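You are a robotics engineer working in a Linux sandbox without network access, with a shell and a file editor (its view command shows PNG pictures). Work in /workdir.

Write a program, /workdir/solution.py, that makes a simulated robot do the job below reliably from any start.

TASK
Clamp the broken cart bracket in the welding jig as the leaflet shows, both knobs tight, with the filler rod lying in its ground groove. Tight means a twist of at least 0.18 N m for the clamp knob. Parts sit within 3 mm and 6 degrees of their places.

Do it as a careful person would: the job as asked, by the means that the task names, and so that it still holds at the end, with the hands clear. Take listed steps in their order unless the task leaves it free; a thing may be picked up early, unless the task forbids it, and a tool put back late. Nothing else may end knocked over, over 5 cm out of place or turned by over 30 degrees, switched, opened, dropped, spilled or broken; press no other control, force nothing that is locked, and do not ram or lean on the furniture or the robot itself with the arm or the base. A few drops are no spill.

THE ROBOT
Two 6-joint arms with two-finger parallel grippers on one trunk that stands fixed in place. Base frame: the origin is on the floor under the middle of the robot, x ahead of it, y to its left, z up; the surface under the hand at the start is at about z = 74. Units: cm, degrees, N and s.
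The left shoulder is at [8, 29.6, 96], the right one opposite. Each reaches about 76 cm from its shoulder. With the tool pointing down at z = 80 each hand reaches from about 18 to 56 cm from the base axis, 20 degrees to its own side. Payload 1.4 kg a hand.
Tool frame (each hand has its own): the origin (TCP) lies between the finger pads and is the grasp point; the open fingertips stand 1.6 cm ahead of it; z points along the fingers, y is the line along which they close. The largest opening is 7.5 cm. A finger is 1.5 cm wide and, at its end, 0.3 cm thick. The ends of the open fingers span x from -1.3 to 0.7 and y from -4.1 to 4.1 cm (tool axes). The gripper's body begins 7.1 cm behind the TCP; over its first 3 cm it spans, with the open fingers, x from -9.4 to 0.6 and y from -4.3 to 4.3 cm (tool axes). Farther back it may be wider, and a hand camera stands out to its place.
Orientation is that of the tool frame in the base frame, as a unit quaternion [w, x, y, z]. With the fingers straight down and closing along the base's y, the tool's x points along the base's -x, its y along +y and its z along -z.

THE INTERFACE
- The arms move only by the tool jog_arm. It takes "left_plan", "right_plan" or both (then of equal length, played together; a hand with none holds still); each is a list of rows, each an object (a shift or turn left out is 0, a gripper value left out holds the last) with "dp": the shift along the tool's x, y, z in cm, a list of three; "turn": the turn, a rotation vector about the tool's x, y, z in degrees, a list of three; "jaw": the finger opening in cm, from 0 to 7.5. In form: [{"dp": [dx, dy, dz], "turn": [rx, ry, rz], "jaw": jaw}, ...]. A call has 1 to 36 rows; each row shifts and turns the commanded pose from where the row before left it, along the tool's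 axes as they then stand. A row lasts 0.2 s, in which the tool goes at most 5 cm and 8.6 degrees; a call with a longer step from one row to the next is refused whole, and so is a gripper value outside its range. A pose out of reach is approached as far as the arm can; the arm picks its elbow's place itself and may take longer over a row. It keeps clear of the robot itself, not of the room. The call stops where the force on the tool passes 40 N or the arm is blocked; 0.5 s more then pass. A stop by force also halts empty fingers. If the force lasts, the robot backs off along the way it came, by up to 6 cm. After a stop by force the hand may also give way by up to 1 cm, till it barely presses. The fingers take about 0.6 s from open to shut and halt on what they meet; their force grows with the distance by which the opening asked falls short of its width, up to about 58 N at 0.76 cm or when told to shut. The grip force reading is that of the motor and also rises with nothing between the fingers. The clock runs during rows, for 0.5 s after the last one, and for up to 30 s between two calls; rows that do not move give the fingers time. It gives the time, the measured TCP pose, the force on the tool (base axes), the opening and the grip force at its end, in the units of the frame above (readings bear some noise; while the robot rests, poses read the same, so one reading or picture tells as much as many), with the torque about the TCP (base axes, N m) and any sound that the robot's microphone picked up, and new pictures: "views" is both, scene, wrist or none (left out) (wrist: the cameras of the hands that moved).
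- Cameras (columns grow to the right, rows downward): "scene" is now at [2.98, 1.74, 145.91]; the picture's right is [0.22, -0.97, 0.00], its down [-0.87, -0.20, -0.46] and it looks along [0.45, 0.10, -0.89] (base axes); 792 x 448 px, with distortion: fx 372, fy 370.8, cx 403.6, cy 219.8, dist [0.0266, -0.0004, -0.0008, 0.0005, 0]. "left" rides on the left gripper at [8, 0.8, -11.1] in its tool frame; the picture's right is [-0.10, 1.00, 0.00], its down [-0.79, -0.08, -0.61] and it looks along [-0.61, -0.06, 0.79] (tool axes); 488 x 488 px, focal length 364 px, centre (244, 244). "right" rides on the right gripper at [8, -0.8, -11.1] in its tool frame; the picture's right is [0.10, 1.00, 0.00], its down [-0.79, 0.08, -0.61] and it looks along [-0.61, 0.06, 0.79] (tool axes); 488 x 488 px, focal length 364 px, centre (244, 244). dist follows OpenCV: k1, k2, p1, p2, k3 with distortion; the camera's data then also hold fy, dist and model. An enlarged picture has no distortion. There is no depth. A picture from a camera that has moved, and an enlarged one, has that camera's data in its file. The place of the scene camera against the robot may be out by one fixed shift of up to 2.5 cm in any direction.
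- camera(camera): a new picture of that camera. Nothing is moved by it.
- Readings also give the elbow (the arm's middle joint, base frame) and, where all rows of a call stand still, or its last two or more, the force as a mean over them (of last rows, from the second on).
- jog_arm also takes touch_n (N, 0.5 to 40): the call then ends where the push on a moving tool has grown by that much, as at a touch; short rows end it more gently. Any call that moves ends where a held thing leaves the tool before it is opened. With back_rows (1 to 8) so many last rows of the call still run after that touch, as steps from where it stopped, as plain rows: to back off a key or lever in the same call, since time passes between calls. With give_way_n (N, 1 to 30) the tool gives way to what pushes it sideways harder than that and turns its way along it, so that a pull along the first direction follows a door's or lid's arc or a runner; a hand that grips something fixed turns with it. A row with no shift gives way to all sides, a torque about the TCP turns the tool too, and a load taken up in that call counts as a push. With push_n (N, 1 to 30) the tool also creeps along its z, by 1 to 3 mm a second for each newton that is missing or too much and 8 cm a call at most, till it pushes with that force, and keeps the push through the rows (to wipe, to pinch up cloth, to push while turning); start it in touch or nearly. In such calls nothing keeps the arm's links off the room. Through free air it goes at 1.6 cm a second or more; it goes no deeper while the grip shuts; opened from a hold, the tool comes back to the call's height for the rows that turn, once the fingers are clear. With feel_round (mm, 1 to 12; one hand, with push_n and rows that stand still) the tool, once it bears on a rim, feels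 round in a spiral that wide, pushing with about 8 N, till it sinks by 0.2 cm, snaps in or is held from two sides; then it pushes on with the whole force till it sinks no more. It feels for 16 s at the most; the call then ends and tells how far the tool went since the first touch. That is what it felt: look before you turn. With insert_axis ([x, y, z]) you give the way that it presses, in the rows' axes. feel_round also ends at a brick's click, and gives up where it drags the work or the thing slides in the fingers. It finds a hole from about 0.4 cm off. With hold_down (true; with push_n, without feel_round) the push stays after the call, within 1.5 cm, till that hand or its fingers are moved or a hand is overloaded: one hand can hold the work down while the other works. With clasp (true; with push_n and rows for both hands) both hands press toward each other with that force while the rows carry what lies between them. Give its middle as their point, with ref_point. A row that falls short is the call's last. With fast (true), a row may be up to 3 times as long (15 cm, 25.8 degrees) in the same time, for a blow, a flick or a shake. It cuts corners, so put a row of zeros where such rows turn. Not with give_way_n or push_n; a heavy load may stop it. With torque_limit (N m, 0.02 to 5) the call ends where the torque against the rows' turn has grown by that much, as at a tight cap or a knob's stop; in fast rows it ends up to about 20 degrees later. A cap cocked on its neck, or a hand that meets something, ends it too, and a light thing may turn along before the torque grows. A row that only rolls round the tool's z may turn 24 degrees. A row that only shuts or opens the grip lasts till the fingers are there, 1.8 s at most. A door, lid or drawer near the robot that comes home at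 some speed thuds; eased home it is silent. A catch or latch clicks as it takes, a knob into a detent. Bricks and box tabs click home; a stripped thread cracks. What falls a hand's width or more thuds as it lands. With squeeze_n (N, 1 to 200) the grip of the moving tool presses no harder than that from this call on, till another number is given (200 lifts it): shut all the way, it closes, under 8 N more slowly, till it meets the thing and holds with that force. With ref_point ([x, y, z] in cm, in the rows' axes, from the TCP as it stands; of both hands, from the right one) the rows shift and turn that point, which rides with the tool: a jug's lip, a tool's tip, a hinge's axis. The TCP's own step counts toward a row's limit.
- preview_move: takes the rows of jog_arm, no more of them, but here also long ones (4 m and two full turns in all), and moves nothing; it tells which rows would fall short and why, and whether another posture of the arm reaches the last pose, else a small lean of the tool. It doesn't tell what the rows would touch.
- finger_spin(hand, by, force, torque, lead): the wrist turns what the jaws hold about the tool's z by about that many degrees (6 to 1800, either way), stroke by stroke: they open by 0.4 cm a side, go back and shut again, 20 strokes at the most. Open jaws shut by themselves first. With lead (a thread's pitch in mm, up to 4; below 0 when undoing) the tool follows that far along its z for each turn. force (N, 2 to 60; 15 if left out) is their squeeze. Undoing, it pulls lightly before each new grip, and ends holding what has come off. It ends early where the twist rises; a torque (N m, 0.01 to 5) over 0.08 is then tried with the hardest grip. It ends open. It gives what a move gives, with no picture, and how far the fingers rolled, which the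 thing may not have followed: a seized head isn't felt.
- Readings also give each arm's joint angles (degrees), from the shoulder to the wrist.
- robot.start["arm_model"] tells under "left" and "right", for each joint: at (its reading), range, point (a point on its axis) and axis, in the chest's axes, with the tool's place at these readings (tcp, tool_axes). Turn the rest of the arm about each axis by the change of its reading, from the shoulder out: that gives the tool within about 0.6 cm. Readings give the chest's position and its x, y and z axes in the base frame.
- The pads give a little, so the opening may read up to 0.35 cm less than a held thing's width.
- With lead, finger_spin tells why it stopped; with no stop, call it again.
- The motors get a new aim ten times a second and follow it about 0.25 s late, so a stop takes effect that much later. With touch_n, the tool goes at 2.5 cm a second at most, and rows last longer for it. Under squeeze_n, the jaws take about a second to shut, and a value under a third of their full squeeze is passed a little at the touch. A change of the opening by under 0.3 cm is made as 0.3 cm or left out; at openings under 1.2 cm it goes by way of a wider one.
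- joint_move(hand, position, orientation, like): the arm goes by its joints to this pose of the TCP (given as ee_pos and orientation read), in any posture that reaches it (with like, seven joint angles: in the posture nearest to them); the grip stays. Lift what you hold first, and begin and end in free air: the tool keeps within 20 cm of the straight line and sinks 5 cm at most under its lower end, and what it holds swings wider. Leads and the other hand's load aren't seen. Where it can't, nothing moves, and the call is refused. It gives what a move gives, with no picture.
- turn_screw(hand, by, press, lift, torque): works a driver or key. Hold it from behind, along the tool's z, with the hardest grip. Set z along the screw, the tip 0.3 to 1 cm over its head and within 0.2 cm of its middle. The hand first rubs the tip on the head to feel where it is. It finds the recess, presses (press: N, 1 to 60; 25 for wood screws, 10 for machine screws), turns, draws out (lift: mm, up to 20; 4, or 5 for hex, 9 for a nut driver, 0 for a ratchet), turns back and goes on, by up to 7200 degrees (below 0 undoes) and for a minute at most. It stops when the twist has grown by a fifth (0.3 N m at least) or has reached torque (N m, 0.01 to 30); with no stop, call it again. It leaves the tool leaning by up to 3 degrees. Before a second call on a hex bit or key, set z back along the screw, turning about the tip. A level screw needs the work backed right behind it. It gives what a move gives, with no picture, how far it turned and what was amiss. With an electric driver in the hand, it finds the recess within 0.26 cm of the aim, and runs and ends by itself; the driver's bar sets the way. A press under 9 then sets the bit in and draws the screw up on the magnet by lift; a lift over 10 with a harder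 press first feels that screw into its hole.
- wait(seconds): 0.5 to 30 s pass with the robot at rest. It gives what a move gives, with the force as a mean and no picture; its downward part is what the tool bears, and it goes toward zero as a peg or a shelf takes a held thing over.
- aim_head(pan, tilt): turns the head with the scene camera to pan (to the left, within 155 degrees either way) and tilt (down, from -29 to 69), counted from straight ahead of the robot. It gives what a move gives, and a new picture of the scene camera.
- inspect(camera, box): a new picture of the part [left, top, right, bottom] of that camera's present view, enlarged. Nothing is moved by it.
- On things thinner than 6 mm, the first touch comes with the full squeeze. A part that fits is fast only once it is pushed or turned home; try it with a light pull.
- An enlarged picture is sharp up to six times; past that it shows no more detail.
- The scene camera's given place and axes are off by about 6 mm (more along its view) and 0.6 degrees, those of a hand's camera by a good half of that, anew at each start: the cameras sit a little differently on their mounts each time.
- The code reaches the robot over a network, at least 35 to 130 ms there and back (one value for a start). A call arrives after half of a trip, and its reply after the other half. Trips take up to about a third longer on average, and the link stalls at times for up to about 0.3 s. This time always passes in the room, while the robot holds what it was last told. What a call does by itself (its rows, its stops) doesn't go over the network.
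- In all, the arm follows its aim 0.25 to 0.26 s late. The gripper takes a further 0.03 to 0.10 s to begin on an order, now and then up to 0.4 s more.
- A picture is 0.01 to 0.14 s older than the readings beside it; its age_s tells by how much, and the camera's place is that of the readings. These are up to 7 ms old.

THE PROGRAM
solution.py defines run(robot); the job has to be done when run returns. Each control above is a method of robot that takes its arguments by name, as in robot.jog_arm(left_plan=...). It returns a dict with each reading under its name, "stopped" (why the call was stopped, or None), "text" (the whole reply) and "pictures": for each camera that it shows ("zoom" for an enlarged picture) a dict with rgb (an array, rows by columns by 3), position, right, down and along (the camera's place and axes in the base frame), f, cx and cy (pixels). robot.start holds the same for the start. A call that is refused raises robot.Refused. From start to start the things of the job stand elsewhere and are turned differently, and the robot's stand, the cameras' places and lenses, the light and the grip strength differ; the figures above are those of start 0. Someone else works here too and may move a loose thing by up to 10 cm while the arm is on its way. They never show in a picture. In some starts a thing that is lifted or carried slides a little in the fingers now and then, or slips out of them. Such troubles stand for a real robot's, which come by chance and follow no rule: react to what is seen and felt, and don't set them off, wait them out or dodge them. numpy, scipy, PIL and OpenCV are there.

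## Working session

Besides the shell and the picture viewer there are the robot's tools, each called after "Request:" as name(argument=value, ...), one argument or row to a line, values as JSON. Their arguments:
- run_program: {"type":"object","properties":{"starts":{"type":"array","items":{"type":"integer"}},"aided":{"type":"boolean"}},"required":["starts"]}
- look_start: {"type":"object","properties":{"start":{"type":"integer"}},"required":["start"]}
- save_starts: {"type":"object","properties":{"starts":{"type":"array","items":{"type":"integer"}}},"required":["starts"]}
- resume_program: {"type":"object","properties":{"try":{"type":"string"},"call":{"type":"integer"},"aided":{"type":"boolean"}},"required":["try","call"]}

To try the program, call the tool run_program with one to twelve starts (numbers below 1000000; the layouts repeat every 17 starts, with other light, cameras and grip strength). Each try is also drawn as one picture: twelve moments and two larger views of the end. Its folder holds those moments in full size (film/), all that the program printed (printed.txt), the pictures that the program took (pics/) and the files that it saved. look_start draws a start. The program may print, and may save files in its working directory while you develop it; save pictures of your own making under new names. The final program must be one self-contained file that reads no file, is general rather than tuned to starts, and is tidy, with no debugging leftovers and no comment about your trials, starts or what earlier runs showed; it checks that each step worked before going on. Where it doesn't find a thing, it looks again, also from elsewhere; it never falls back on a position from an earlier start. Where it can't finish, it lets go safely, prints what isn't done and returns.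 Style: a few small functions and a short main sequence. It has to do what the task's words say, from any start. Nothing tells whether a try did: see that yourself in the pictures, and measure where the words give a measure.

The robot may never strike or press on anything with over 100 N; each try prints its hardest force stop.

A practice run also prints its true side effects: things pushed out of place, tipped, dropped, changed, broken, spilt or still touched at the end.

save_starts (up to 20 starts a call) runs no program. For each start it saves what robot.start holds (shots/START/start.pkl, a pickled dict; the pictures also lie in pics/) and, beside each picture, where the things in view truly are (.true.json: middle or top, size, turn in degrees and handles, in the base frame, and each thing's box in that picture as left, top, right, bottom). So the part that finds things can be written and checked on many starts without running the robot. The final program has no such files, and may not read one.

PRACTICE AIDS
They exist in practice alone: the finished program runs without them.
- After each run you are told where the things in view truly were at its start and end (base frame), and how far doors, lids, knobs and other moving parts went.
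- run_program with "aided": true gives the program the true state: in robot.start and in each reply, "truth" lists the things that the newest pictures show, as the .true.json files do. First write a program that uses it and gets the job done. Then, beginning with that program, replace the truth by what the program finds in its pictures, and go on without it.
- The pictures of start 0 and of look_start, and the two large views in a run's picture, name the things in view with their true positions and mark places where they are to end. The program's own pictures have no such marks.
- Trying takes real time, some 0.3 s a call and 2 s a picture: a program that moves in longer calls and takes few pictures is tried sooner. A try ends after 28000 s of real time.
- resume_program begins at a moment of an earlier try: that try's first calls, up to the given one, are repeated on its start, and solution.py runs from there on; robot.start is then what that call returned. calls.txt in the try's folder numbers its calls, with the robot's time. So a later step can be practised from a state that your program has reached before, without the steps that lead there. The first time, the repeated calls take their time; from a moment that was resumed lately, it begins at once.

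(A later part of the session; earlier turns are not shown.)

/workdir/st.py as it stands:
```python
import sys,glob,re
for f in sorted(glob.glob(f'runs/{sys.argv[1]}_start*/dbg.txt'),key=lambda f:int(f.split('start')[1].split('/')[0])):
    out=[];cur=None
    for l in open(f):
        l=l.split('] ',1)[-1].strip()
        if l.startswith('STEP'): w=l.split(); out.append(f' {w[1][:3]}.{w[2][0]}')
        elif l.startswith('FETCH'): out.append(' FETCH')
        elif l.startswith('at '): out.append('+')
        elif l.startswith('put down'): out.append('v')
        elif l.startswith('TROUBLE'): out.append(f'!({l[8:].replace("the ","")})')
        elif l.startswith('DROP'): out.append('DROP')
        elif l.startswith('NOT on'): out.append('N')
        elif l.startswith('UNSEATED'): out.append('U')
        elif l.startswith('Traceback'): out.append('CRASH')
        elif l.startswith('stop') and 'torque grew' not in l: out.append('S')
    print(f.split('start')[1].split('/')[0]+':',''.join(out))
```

Request:
run_program(
  starts=[106,107,114,117,118,120,121,122,127,132,149],
)

```text
start 106: the program ran to its end; ended at 936 s after 611 calls; force stops 0; side effects: none; picture: runs/033_start106/film.png
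truly, at the start (base frame, cm): backing block middle [55.0, 4.5, 75.0], turned 25.0 degrees; heel bar middle [54.0, -21.5, 75.4], turned -29.0 degrees; locating pin middle [44.4, 18.7, 77.2], turned -71.0 degrees; locating pin middle [45.9, 14.6, 77.2], turned -71.0 degrees; round bracket half middle [30.9, 22.4, 75.0], turned -78.0 degrees; square bracket half middle [37.2, -33.4, 75.0], turned -15.0 degrees; clamp strap middle [28.7, 35.7, 74.5], turned 123.0 degrees; clamp strap middle [33.3, -1.0, 74.5], turned 19.0 degrees; filler rod middle [34.0, -21.1, 75.6], turned -65.0 degrees; clamp knob middle [43.0, -24.3, 75.1], turned -128.0 degrees; clamp knob middle [31.1, -9.6, 75.1], turned -7.0 degrees; rod rest middle [34.0, -21.1, 74.8], turned -65.0 degrees; pin block middle [45.2, 16.7, 75.1], turned -71.0 degrees
truly, at the end (base frame, cm): backing block middle [42.5, -3.0, 75.4], turned 90.0 degrees; heel bar middle [48.3, -3.0, 77.0], turned 90.0 degrees; locating pin middle [42.5, -11.5, 77.1], turned -90.0 degrees; locating pin middle [42.5, 5.5, 77.1], turned -90.0 degrees; round bracket half middle [42.6, 2.4, 77.4], turned -90.0 degrees; square bracket half middle [42.5, -8.4, 77.4], turned -90.0 degrees; clamp strap middle [45.4, -7.2, 78.9], turned -91.0 degrees; clamp strap middle [45.4, 1.2, 78.9], turned -90.0 degrees; filler rod middle [42.9, -3.0, 78.3], turned -90.0 degrees; clamp knob middle [45.6, 1.2, 80.5], turned 163.0 degrees; clamp knob middle [45.6, -7.3, 80.5], turned -135.0 degrees; rod rest middle [34.0, -21.1, 74.8], turned -64.0 degrees; drink holder middle [27.5, -53.8, 76.8], turned -90.0 degrees; console lid middle [36.5, -49.5, 75.2], turned -90.0 degrees; ball cup middle [44.5, -45.5, 75.1], turned -90.0 degrees; pin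 block middle [45.1, 16.7, 75.1], turned -71.0 degrees
Done.

start 107: the program ran to its end; ended at 1071 s after 708 calls; force stops 0; side effects: none; picture: runs/033_start107/film.png
truly, at the start (base frame, cm): backing block middle [25.7, 26.8, 75.0], turned -3.0 degrees; heel bar middle [57.4, -0.5, 75.4], turned 73.0 degrees; locating pin middle [59.5, 37.1, 77.2], turned -77.0 degrees; locating pin middle [60.5, 32.8, 77.2], turned -77.0 degrees; round bracket half middle [55.4, 19.0, 75.0], turned -78.0 degrees; square bracket half middle [38.3, -21.2, 75.0], turned 45.0 degrees; clamp strap middle [38.1, 44.5, 74.5], turned -131.0 degrees; clamp strap middle [27.1, 37.2, 74.5], turned 117.0 degrees; filler rod middle [26.2, -12.9, 75.6], turned -122.0 degrees; clamp knob middle [48.3, -22.2, 75.1], turned 141.0 degrees; clamp knob middle [29.5, 6.1, 75.1], turned -144.0 degrees; rod rest middle [26.2, -12.9, 74.8], turned -122.0 degrees; pin block middle [60.0, 34.9, 75.1], turned -77.0 degrees
truly, at the end (base frame, cm): backing block middle [42.6, 6.9, 75.4], turned 90.0 degrees; heel bar middle [48.3, 7.0, 77.0], turned 90.0 degrees; locating pin middle [42.5, -1.5, 77.1], turned -90.0 degrees; locating pin middle [42.5, 15.5, 77.1], turned -90.0 degrees; round bracket half middle [42.5, 12.4, 77.4], turned -90.0 degrees; square bracket half middle [42.6, 1.4, 77.4], turned -90.0 degrees; clamp strap middle [45.4, 2.8, 78.9], turned -89.0 degrees; clamp strap middle [45.4, 11.2, 78.9], turned -90.0 degrees; filler rod middle [42.5, 6.9, 78.2], turned -90.0 degrees; clamp knob middle [45.7, 2.9, 80.5], turned 78.0 degrees; clamp knob middle [45.6, 11.2, 80.5], turned 154.0 degrees; drink holder middle [27.5, -43.8, 76.8], turned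 -90.0 degrees; console lid middle [36.5, -39.5, 75.2], turned -90.0 degrees; rod rest middle [26.2, -12.9, 74.8], turned -122.0 degrees; ball cup middle [44.5, -35.5, 75.1], turned -90.0 degrees; stem cap middle [26.5, -55.5, 74.7], turned -90.0 degrees
Done.

start 114: the program ran to its end; ended at 597 s after 630 calls; force stops 0; side effects: none; picture: runs/033_start114/film.png
truly, at the start (base frame, cm): backing block middle [31.4, 4.3, 75.0], turned -83.0 degrees; heel bar middle [33.9, -30.8, 75.4], turned 146.0 degrees; locating pin middle [36.9, 30.2, 77.2], turned -82.0 degrees; locating pin middle [37.6, 25.8, 77.2], turned -82.0 degrees; round bracket half middle [21.2, 13.3, 75.0], turned 68.0 degrees; square bracket half middle [49.4, -31.4, 75.0], turned 130.0 degrees; clamp strap middle [33.6, 15.9, 74.5], turned 57.0 degrees; clamp strap middle [53.2, 18.6, 74.5], turned 14.0 degrees; filler rod middle [28.2, -22.3, 75.6], turned -61.0 degrees; clamp knob middle [31.6, -4.3, 75.1], turned -63.0 degrees; clamp knob middle [29.1, -13.6, 75.1], turned 159.0 degrees; pin block middle [37.2, 28.0, 75.1], turned -82.0 degrees; rod rest middle [28.2, -22.3, 74.8], turned -61.0 degrees
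truly, at the end (base frame, cm): backing block middle [42.4, -3.1, 75.4], turned -90.0 degrees; heel bar middle [48.3, -3.0, 77.0], turned -90.0 degrees; locating pin middle [42.5, 5.5, 77.1], turned -90.0 degrees; locating pin middle [42.5, -11.5, 77.1], turned -90.0 degrees; round bracket half middle [18.2, 5.0, 5.6], turned -50.0 degrees; square bracket half middle [49.4, -31.4, 75.0], turned 130.0 degrees; clamp strap middle [33.6, 15.9, 74.5], turned 57.0 degrees; clamp strap middle [53.2, 18.6, 74.5], turned 14.0 degrees; filler rod middle [28.2, -22.3, 75.6], turned -61.0 degrees; clamp knob middle [31.6, -4.3, 75.1], turned -63.0 degrees; clamp knob middle [29.1, -13.6, 75.1], turned 159.0 degrees; rod rest middle [28.2, -22.3, 74.8], turned -61.0 degrees; pin block middle [37.2, 28.0, 75.1], turned -82.0 degrees; drink holder middle [27.5, -53.8, 76.8], turned -90.0 degrees; console lid middle [36.5, -49.5, 75.2], turned -90.0 degrees; ball cup middle [44.5, -45.5, 75.1], turned -90.0 degrees
Not done (no round is to be seen): round, square, strap, strap, knob, knob, rod

start 117: the program ran to its end; ended at 614 s after 459 calls; force stops 0; side effects: none; picture: runs/033_start117/film.png
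truly, at the start (base frame, cm): backing block middle [37.3, 20.6, 75.0], turned -6.0 degrees; heel bar middle [28.1, -33.4, 75.4], turned 13.0 degrees; locating pin middle [57.1, 23.8, 77.2], turned -70.0 degrees; locating pin middle [58.6, 19.6, 77.2], turned -70.0 degrees; round bracket half middle [28.9, -1.4, 75.0], turned -77.0 degrees; square bracket half middle [28.5, -43.7, 75.0], turned -166.0 degrees; clamp strap middle [29.8, 10.1, 74.5], turned -171.0 degrees; clamp strap middle [43.2, 11.0, 74.5], turned -59.0 degrees; filler rod middle [26.6, -19.5, 75.6], turned -68.0 degrees; clamp knob middle [29.9, -11.7, 75.1], turned 1.0 degrees; clamp knob middle [51.8, -34.0, 75.1], turned 97.0 degrees; rod rest middle [26.6, -19.5, 74.8], turned -68.0 degrees; pin block middle [57.8, 21.7, 75.1], turned -70.0 degrees
truly, at the end (base frame, cm): backing block middle [42.5, -8.0, 75.4], turned 89.0 degrees; heel bar middle [48.3, -8.1, 77.0], turned 90.0 degrees; locating pin middle [42.5, -16.6, 77.1], turned -90.0 degrees; locating pin middle [42.6, 0.5, 77.1], turned -91.0 degrees; round bracket half middle [42.6, -2.5, 77.4], turned -90.0 degrees; square bracket half middle [42.6, -13.6, 77.4], turned -90.0 degrees; clamp strap middle [45.4, -3.8, 78.9], turned -90.0 degrees; filler rod middle [26.6, -19.5, 75.6], turned -68.0 degrees; clamp knob middle [29.9, -11.7, 75.1], turned 1.0 degrees; clamp knob middle [51.8, -34.0, 75.1], turned 97.0 degrees; rod rest middle [26.6, -19.5, 74.8], turned -68.0 degrees; drink holder middle [27.5, -58.8, 76.8], turned -90.0 degrees; console lid middle [36.5, -54.5, 75.2], turned -90.0 degrees; ball cup middle [44.5, -50.5, 75.1], turned -90.0 degrees
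Not done (the strap is out of reach): strap, knob, knob, rod

start 118: the program ran to its end; ended at 1228 s after 809 calls; force stops 0; side effects: none; picture: runs/033_start118/film.png
truly, at the start (base frame, cm): backing block middle [62.2, 33.4, 75.0], turned -42.0 degrees; heel bar middle [44.9, -30.6, 75.4], turned -59.0 degrees; locating pin middle [49.5, 36.6, 77.2], turned -125.0 degrees; locating pin middle [47.0, 32.9, 77.2], turned -125.0 degrees; round bracket half middle [28.0, 8.4, 75.0], turned -170.0 degrees; square bracket half middle [35.6, -29.5, 75.0], turned -94.0 degrees; clamp strap middle [29.9, 35.7, 74.5], turned 125.0 degrees; clamp strap middle [40.9, 20.5, 74.5], turned -56.0 degrees; filler rod middle [39.0, -17.8, 75.6], turned -120.0 degrees; clamp knob middle [51.7, -16.3, 75.1], turned 27.0 degrees; clamp knob middle [32.0, -5.5, 75.1], turned 125.0 degrees; drink holder middle [27.5, -48.8, 76.8], turned -90.0 degrees; console lid middle [36.5, -44.5, 75.2], turned -90.0 degrees; ball cup middle [44.5, -40.5, 75.1], turned -90.0 degrees; pin block middle [48.2, 34.7, 75.1], turned -125.0 degrees; ball cup middle [44.5, -47.1, 75.1], turned -90.0 degrees
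truly, at the end (base frame, cm): backing block middle [42.5, 2.0, 75.4], turned 90.0 degrees; heel bar middle [48.3, 1.9, 77.0], turned 90.0 degrees; locating pin middle [42.5, 10.4, 77.1], turned 90.0 degrees; locating pin middle [42.5, -6.5, 77.1], turned 89.0 degrees; round bracket half middle [42.6, 7.3, 77.4], turned -90.0 degrees; square bracket half middle [42.5, -3.5, 77.4], turned -90.0 degrees; clamp strap middle [45.4, -2.3, 78.9], turned -90.0 degrees; clamp strap middle [45.4, 6.2, 78.9], turned -90.0 degrees; filler rod middle [41.8, 1.9, 78.3], turned 90.0 degrees; clamp knob middle [45.7, -2.3, 80.5], turned -80.0 degrees; clamp knob middle [45.8, 6.2, 80.5], turned 15.0 degrees; drink holder middle [27.5, -48.8, 76.8], turned -90.0 degrees; console lid middle [36.5, -44.5, 75.2], turned -90.0 degrees; rod rest middle [39.0, -17.8, 74.8], turned -120.0 degrees; ball cup middle [44.5, -40.5, 75.1], turned -90.0 degrees; pin block middle [48.2, 34.7, 75.1], turned -124.0 degrees
Done.

start 120: the program ran to its end; ended at 1029 s after 693 calls; force stops 0; side effects: none; picture: runs/033_start120/film.png
truly, at the start (base frame, cm): backing block middle [34.5, 41.8, 75.0], turned -57.0 degrees; heel bar middle [52.0, -17.2, 75.4], turned -43.0 degrees; locating pin middle [56.5, 28.5, 77.2], turned -111.0 degrees; locating pin middle [54.9, 24.4, 77.2], turned -111.0 degrees; round bracket half middle [32.9, 23.3, 75.0], turned 16.0 degrees; square bracket half middle [59.5, 2.6, 75.0], turned -96.0 degrees; clamp strap middle [59.5, 39.5, 74.5], turned -69.0 degrees; clamp strap middle [47.7, 44.7, 74.5], turned -135.0 degrees; filler rod middle [36.2, -10.2, 75.6], turned -77.0 degrees; clamp knob middle [30.1, 10.0, 75.1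], turned 69.0 degrees; clamp knob middle [40.2, -18.6, 75.1], turned -177.0 degrees; drink holder middle [32.5, -43.8, 76.8], turned -90.0 degrees; console lid middle [41.5, -39.5, 75.2], turned -90.0 degrees; stem cap middle [31.5, -55.5, 74.7], turned -90.0 degrees; ball cup middle [49.5, -35.5, 75.1], turned -90.0 degrees; ball cup middle [49.5, -42.1, 75.1], turned -90.0 degrees
truly, at the end (base frame, cm): backing block middle [47.5, 7.0, 75.4], turned -89.0 degrees; heel bar middle [53.3, 7.0, 77.0], turned -91.0 degrees; locating pin middle [47.5, 15.4, 77.1], turned 90.0 degrees; locating pin middle [47.6, -1.5, 77.1], turned 90.0 degrees; round bracket half middle [47.6, 12.4, 77.4], turned -90.0 degrees; square bracket half middle [47.6, 1.5, 77.4], turned -90.0 degrees; clamp strap middle [50.4, 11.1, 78.9], turned -90.0 degrees; clamp strap middle [50.4, 2.7, 78.9], turned -90.0 degrees; filler rod middle [47.6, 6.9, 78.3], turned -90.0 degrees; clamp knob middle [50.8, 11.2, 80.5], turned 7.0 degrees; clamp knob middle [50.7, 2.9, 80.5], turned 68.0 degrees; drink holder middle [32.5, -43.8, 76.8], turned -90.0 degrees; console lid middle [41.5, -39.5, 75.2], turned -90.0 degrees; stem cap middle [31.5, -55.5, 74.7], turned -90.0 degrees; rod rest middle [36.2, -10.3, 74.8], turned -77.0 degrees; ball cup middle [49.5, -35.5, 75.1], turned -90.0 degrees
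Done.

start 121: the program ran to its end; ended at 1248 s after 826 calls; force stops 0; side effects: none; picture: runs/033_start121/film.png
truly, at the start (base frame, cm): backing block middle [31.5, 19.5, 75.0], turned 156.0 degrees; heel bar middle [31.5, -31.7, 75.4], turned 99.0 degrees; locating pin middle [54.7, 28.1, 77.2], turned -105.0 degrees; locating pin middle [53.6, 23.9, 77.2], turned -105.0 degrees; round bracket half middle [33.5, 5.9, 75.0], turned -162.0 degrees; square bracket half middle [59.1, -25.6, 75.0], turned -135.0 degrees; clamp strap middle [36.7, 34.3, 74.5], turned 101.0 degrees; clamp strap middle [73.3, 22.4, 74.5], turned -75.0 degrees; filler rod middle [36.8, -13.9, 75.6], turned -93.0 degrees; clamp knob middle [41.6, -20.1, 75.1], turned -123.0 degrees; clamp knob middle [30.7, -4.6, 75.1], turned -19.0 degrees; rod rest middle [36.8, -13.9, 74.8], turned -93.0 degrees; pin block middle [54.1, 26.0, 75.1], turned -105.0 degrees
truly, at the end (base frame, cm): backing block middle [47.4, -3.0, 75.4], turned 90.0 degrees; heel bar middle [53.3, -3.1, 77.0], turned 89.0 degrees; locating pin middle [47.5, -11.5, 77.1], turned 90.0 degrees; locating pin middle [47.5, 5.5, 77.1], turned 90.0 degrees; round bracket half middle [47.6, 2.3, 77.4], turned -90.0 degrees; square bracket half middle [47.6, -8.5, 77.4], turned -90.0 degrees; clamp strap middle [50.4, 1.1, 78.9], turned -89.0 degrees; clamp strap middle [50.4, -7.3, 78.9], turned -90.0 degrees; filler rod middle [47.6, -3.1, 78.3], turned 90.0 degrees; clamp knob middle [50.6, 1.3, 80.5], turned 136.0 degrees; clamp knob middle [50.6, -7.3, 80.5], turned -153.0 degrees; drink holder middle [32.5, -53.8, 76.8], turned -90.0 degrees; rod rest middle [36.8, -13.9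, 74.8], turned -93.0 degrees; console lid middle [41.5, -49.5, 75.2], turned -90.0 degrees
Done.

start 122: the program ran to its end; ended at 1160 s after 856 calls; force stops 0; side effects: none; picture: runs/033_start122/film.png
truly, at the start (base frame, cm): backing block middle [28.0, 4.4, 75.0], turned -136.0 degrees; heel bar middle [56.5, -40.3, 75.4], turned 148.0 degrees; locating pin middle [52.2, 13.6, 77.2], turned -98.0 degrees; locating pin middle [51.6, 9.2, 77.2], turned -98.0 degrees; round bracket half middle [43.4, 25.3, 75.0], turned 110.0 degrees; square bracket half middle [41.1, -31.0, 75.0], turned -55.0 degrees; clamp strap middle [31.8, 26.7, 74.5], turned -150.0 degrees; clamp strap middle [35.5, 2.0, 74.5], turned -175.0 degrees; filler rod middle [30.4, -16.0, 75.6], turned -84.0 degrees; clamp knob middle [53.7, -4.7, 75.1], turned 156.0 degrees; clamp knob middle [21.1, -21.0, 75.1], turned 58.0 degrees; rod rest middle [30.4, -16.0, 74.8], turned -84.0 degrees; pin block middle [51.9, 11.4, 75.1], turned -98.0 degrees
truly, at the end (base frame, cm): backing block middle [42.5, -8.0, 75.4], turned 90.0 degrees; heel bar middle [48.3, -8.0, 77.0], turned -90.0 degrees; locating pin middle [42.5, -16.5, 77.1], turned -173.0 degrees; locating pin middle [42.5, 0.5, 77.1], turned 90.0 degrees; round bracket half middle [42.5, -2.6, 77.4], turned -90.0 degrees; square bracket half middle [42.6, -13.4, 77.4], turned -91.0 degrees; clamp strap middle [45.4, -3.8, 78.9], turned -91.0 degrees; clamp strap middle [45.4, -12.2, 78.9], turned -91.0 degrees; filler rod middle [42.9, -8.0, 78.3], turned -90.0 degrees; clamp knob middle [45.7, -3.7, 80.5], turned 70.0 degrees; clamp knob middle [45.7, -12.3, 80.5], turned -93.0 degrees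; rod rest middle [30.4, -16.0, 74.8], turned -84.0 degrees; drink holder middle [27.5, -58.8, 76.8], turned -90.0 degrees; console lid middle [36.5, -54.5, 75.2], turned -90.0 degrees; ball cup middle [44.5, -50.5, 75.1], turned -90.0 degrees
Done.

start 127: the program ran to its end; ended at 1139 s after 721 calls; force stops 0; side effects: none; picture: runs/033_start127/film.png
truly, at the start (base frame, cm): backing block middle [60.4, 22.3, 75.0], turned 121.0 degrees; heel bar middle [63.8, -17.6, 75.4], turned -94.0 degrees; locating pin middle [53.4, 35.9, 77.2], turned -90.0 degrees; locating pin middle [53.4, 31.5, 77.2], turned -90.0 degrees; round bracket half middle [40.8, 30.0, 75.0], turned 165.0 degrees; square bracket half middle [61.7, -2.9, 75.0], turned -62.0 degrees; clamp strap middle [31.6, 44.6, 74.5], turned 85.0 degrees; clamp strap middle [51.6, 47.0, 74.5], turned 111.0 degrees; filler rod middle [37.1, -18.0, 75.6], turned -52.0 degrees; clamp knob middle [47.6, -19.6, 75.1], turned -123.0 degrees; rod rest middle [37.1, -18.0, 74.8], turned -52.0 degrees; pin block middle [53.4, 33.7, 75.1], turned -90.0 degrees
truly, at the end (base frame, cm): backing block middle [47.4, 2.0, 75.4], turned 90.0 degrees; heel bar middle [53.3, 1.9, 77.0], turned -90.0 degrees; locating pin middle [47.5, 10.5, 77.1], turned -90.0 degrees; locating pin middle [47.5, -6.5, 77.1], turned -90.0 degrees; round bracket half middle [47.5, 7.4, 77.4], turned -91.0 degrees; square bracket half middle [47.6, -3.5, 77.4], turned -90.0 degrees; clamp strap middle [50.4, 6.2, 78.9], turned -90.0 degrees; clamp strap middle [50.4, -2.2, 78.9], turned -90.0 degrees; filler rod middle [46.9, 2.0, 78.2], turned -89.0 degrees; clamp knob middle [50.6, -2.1,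 80.5], turned 136.0 degrees; clamp knob middle [50.6, 6.2, 80.5], turned 146.0 degrees; drink holder middle [32.5, -48.8, 76.8], turned -90.0 degrees; rod rest middle [37.1, -18.0, 74.8], turned -52.0 degrees; console lid middle [41.5, -44.5, 75.2], turned -90.0 degrees; ball cup middle [49.5, -40.5, 75.1], turned -90.0 degrees; pin block middle [53.3, 33.9, 75.1], turned -91.0 degrees
Done.

start 132: the program ran to its end; ended at 1197 s after 721 calls; force stops 1, the hardest at 41 N; side effects: none; picture: runs/033_start132/film.png
truly, at the start (base frame, cm): backing block middle [36.0, 11.5, 75.0], turned -6.0 degrees; heel bar middle [55.7, -26.8, 75.4], turned 36.0 degrees; locating pin middle [64.2, 24.6, 77.2], turned -91.0 degrees; locating pin middle [64.1, 20.2, 77.2], turned -91.0 degrees; round bracket half middle [52.8, 35.6, 75.0], turned 85.0 degrees; square bracket half middle [41.9, -22.7, 75.0], turned 15.0 degrees; clamp strap middle [46.4, 23.4, 74.5], turned 26.0 degrees; clamp strap middle [37.3, 21.3, 74.5], turned -59.0 degrees; filler rod middle [42.3, -12.5, 75.6], turned -54.0 degrees; clamp knob middle [75.7, -21.7, 75.1], turned 129.0 degrees; clamp knob middle [39.7, 2.4, 75.1], turned -84.0 degrees; drink holder middle [37.5, -48.8, 76.8], turned -90.0 degrees; console lid middle [46.5, -44.5, 75.2], turned -90.0 degrees; stem cap middle [36.5, -60.5, 74.7], turned -90.0 degrees; ball cup middle [54.5, -40.5, 75.1], turned -90.0 degrees; ball cup middle [54.5, -47.1, 75.1], turned -90.0 degrees
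truly, at the end (base frame, cm): backing block middle [52.5, 1.9, 75.4], turned 90.0 degrees; heel bar middle [58.3, 2.0, 77.0], turned -90.0 degrees; locating pin middle [52.5, -6.6, 77.1], turned -90.0 degrees; locating pin middle [52.5, 10.5, 77.1], turned -91.0 degrees; round bracket half middle [52.6, 7.4, 77.4], turned -90.0 degrees; square bracket half middle [52.5, -3.5, 77.4], turned -90.0 degrees; clamp strap middle [55.4, -2.2, 78.9], turned -90.0 degrees; clamp strap middle [55.4, 6.1, 78.9], turned -90.0 degrees; filler rod middle [42.3, -12.5, 75.6], turned -54.0 degrees; clamp knob middle [40.7, -25.6, 75.6], turned 41.0 degrees; clamp knob middle [55.6, 6.2, 80.5], turned 151.0 degrees; drink holder middle [37.5, -48.8, 76.8], turned -90.0 degrees; console lid middle [46.5, -44.5, 75.2], turned -90.0 degrees; rod rest middle [42.3, -12.5, 74.8], turned -54.0 degrees
Not done (the knob is not where it was): knob, rod

start 149: the program ran to its end; ended at 1563 s after 956 calls; force stops 0; side effects: none; picture: runs/033_start149/film.png
truly, at the start (base frame, cm): backing block middle [36.0, 11.5, 75.0], turned -6.0 degrees; heel bar middle [55.7, -26.8, 75.4], turned 36.0 degrees; locating pin middle [64.2, 24.6, 77.2], turned -91.0 degrees; locating pin middle [64.1, 20.2, 77.2], turned -91.0 degrees; round bracket half middle [52.8, 35.6, 75.0], turned 85.0 degrees; square bracket half middle [41.9, -22.7, 75.0], turned 15.0 degrees; clamp strap middle [46.4, 23.4, 74.5], turned 26.0 degrees; clamp strap middle [37.3, 21.3, 74.5], turned -59.0 degrees; filler rod middle [42.3, -12.5, 75.6], turned -54.0 degrees; clamp knob middle [75.7, -21.7, 75.1], turned 129.0 degrees; clamp knob middle [39.7, 2.4, 75.1], turned -84.0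 degrees; drink holder middle [37.5, -48.8, 76.8], turned -90.0 degrees; console lid middle [46.5, -44.5, 75.2], turned -90.0 degrees; stem cap middle [36.5, -60.5, 74.7], turned -90.0 degrees; ball cup middle [54.5, -40.5, 75.1], turned -90.0 degrees; ball cup middle [54.5, -47.1, 75.1], turned -90.0 degrees
truly, at the end (base frame, cm): backing block middle [52.5, 2.0, 75.4], turned 90.0 degrees; heel bar middle [58.3, 1.9, 77.0], turned -90.0 degrees; locating pin middle [52.5, -6.5, 77.1], turned 158.0 degrees; locating pin middle [52.5, 10.5, 77.1], turned 90.0 degrees; round bracket half middle [52.6, 7.5, 77.4], turned -90.0 degrees; square bracket half middle [52.5, -3.4, 77.4], turned -91.0 degrees; clamp strap middle [55.3, -2.2, 78.9], turned -91.0 degrees; clamp strap middle [55.4, 6.2, 78.9], turned -92.0 degrees; filler rod middle [52.5, 2.1, 78.3], turned -90.0 degrees; clamp knob middle [55.8, -2.2, 80.5], turned -10.0 degrees; clamp knob middle [55.6, 6.2, 80.5], turned 149.0 degrees; drink holder middle [37.5, -48.8, 76.8], turned -90.0 degrees; console lid middle [46.5, -44.5, 75.2], turned -90.0 degrees; rod rest middle [42.3, -12.5, 74.8], turned -54.0 degrees
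Done.
```

```bash
cd /workdir && ls && wc -l src/* && python3 st.py 033
```

```text
build.py
dbg.py
dev.py
ed.py
final.py
mont.py
old
pics
res.py
runs
shots
solution.py
src
st.py
st2.py
start0
t1.py
t10.py
t11.py
t12.py
t13.py
t14.py
t15.py
t16.py
t17.py
t18.py
t19.py
t2.py
t20.py
t21.py
t22.py
t23.py
t24.py
t25.py
t26.py
t27.py
t28.py
t29.py
t3.py
t30.py
t31.py
t32.py
t33.py
t34.py
t35.py
t4.py
t5.py
t6.py
t7.py
t8.py
t9.py
v
x1.py
x2.py
x3.py
x4.py
x5.py
x6.py
x7.py
x8.py
x9.py
  110 src/a_math.py
   97 src/b_shapes.py
  139 src/c_parts.py
  173 src/d_vision.py
   97 src/e_survey.py
  182 src/f_arm.py
  151 src/g_bench.py
  244 src/h_plan.py
  201 src/i_handle.py
   62 src/j_knob.py
   84 src/k_hunt.py
  162 src/l_main.py
 1702 total
106:  blo.l+ pin.l+ pin.l+ hee.r+ rou.l+ squ.r+ str.r+ str.lv str.r+ kno.r+ kno.r+ rod.r+
107:  blo.l+ pin.l+ pin.l+ hee.r+ rou.l+ squ.rv squ.r+ str.lv str.l+ str.l+ kno.l+ kno.r+ rod.l+ sli.l
114:  blo.r+ pin.l+ pin.l+ hee.r+ rou.lS!(left arm did not get to where it should) pus.r pus.r!(no round is to be seen)!(no round is to be seen)!(no round is to be seen)!(no round is to be seen)
117:  blo.l+ pin.l+ pin.l+ hee.r+ rou.r+ squ.r+ str.lSDROP!(a part slipped out of fingers) str.l+!(strap is out of reach)!(strap is out of reach)!(strap is out of reach)!(strap is out of reach)
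118:  blo.lv blo.l+ pin.l+ pin.l+ hee.r+ rou.l++ squ.r+ str.l+ str.lv str.r++ kno.l+ kno.r+ rod.r+ sli.l sli.l rod.l+
120:  blo.l+ pin.l+ pin.l+ hee.l+ rou.l+ squ.r++ str.l+ str.lv str.l+ kno.l+ kno.r+ rod.l+ sli.l
121:  blo.r++ pin.l+ pin.l+ hee.r+ rou.r+ squ.r+ str.lv str.r+ str.l++ kno.r+ kno.r+ rod.r+ sli.r rod.r!(fingers missed rod) sli.r
122:  blo.r+ pin.lv pin.r+ pin.l+ hee.r+ rou.l!(round is not where it was) rou.l+ squ.r+ str.l+ pus.l str.l+ kno.r+ kno.lv kno.r+ rod.r+
127:  blo.l+ pin.l+ pin.l+ hee.rv hee.l+ rou.l+ squ.l+ str.lv str.l+ str.lv str.r+ kno.r+ kno.rv kno.r+ rod.r+
132:  blo.l+ pin.l+++ pin.l+ hee.rv hee.l+ rou.l+ squ.rSDROP!(a part slipped out of fingers) squ.r+ str.l+ str.lv str.r+ kno.l+ kno.r!(fingers missed knob) kno.rSv kno.r!(knob is not where it was) kno.r!(knob is not where it was) kno.r!(knob is not where it was) kno.r!(knob is not where it was)
149:  blo.l+ pin.lv pin.r+ pin.lv pin.l+ hee.rv hee.l+ rou.l+ squ.r+ str.l+ str.lv str.r+ kno.l++ kno.r!(knob is not where it was) kno.rv kno.r+ rod.r+ sli.l sli.l
```

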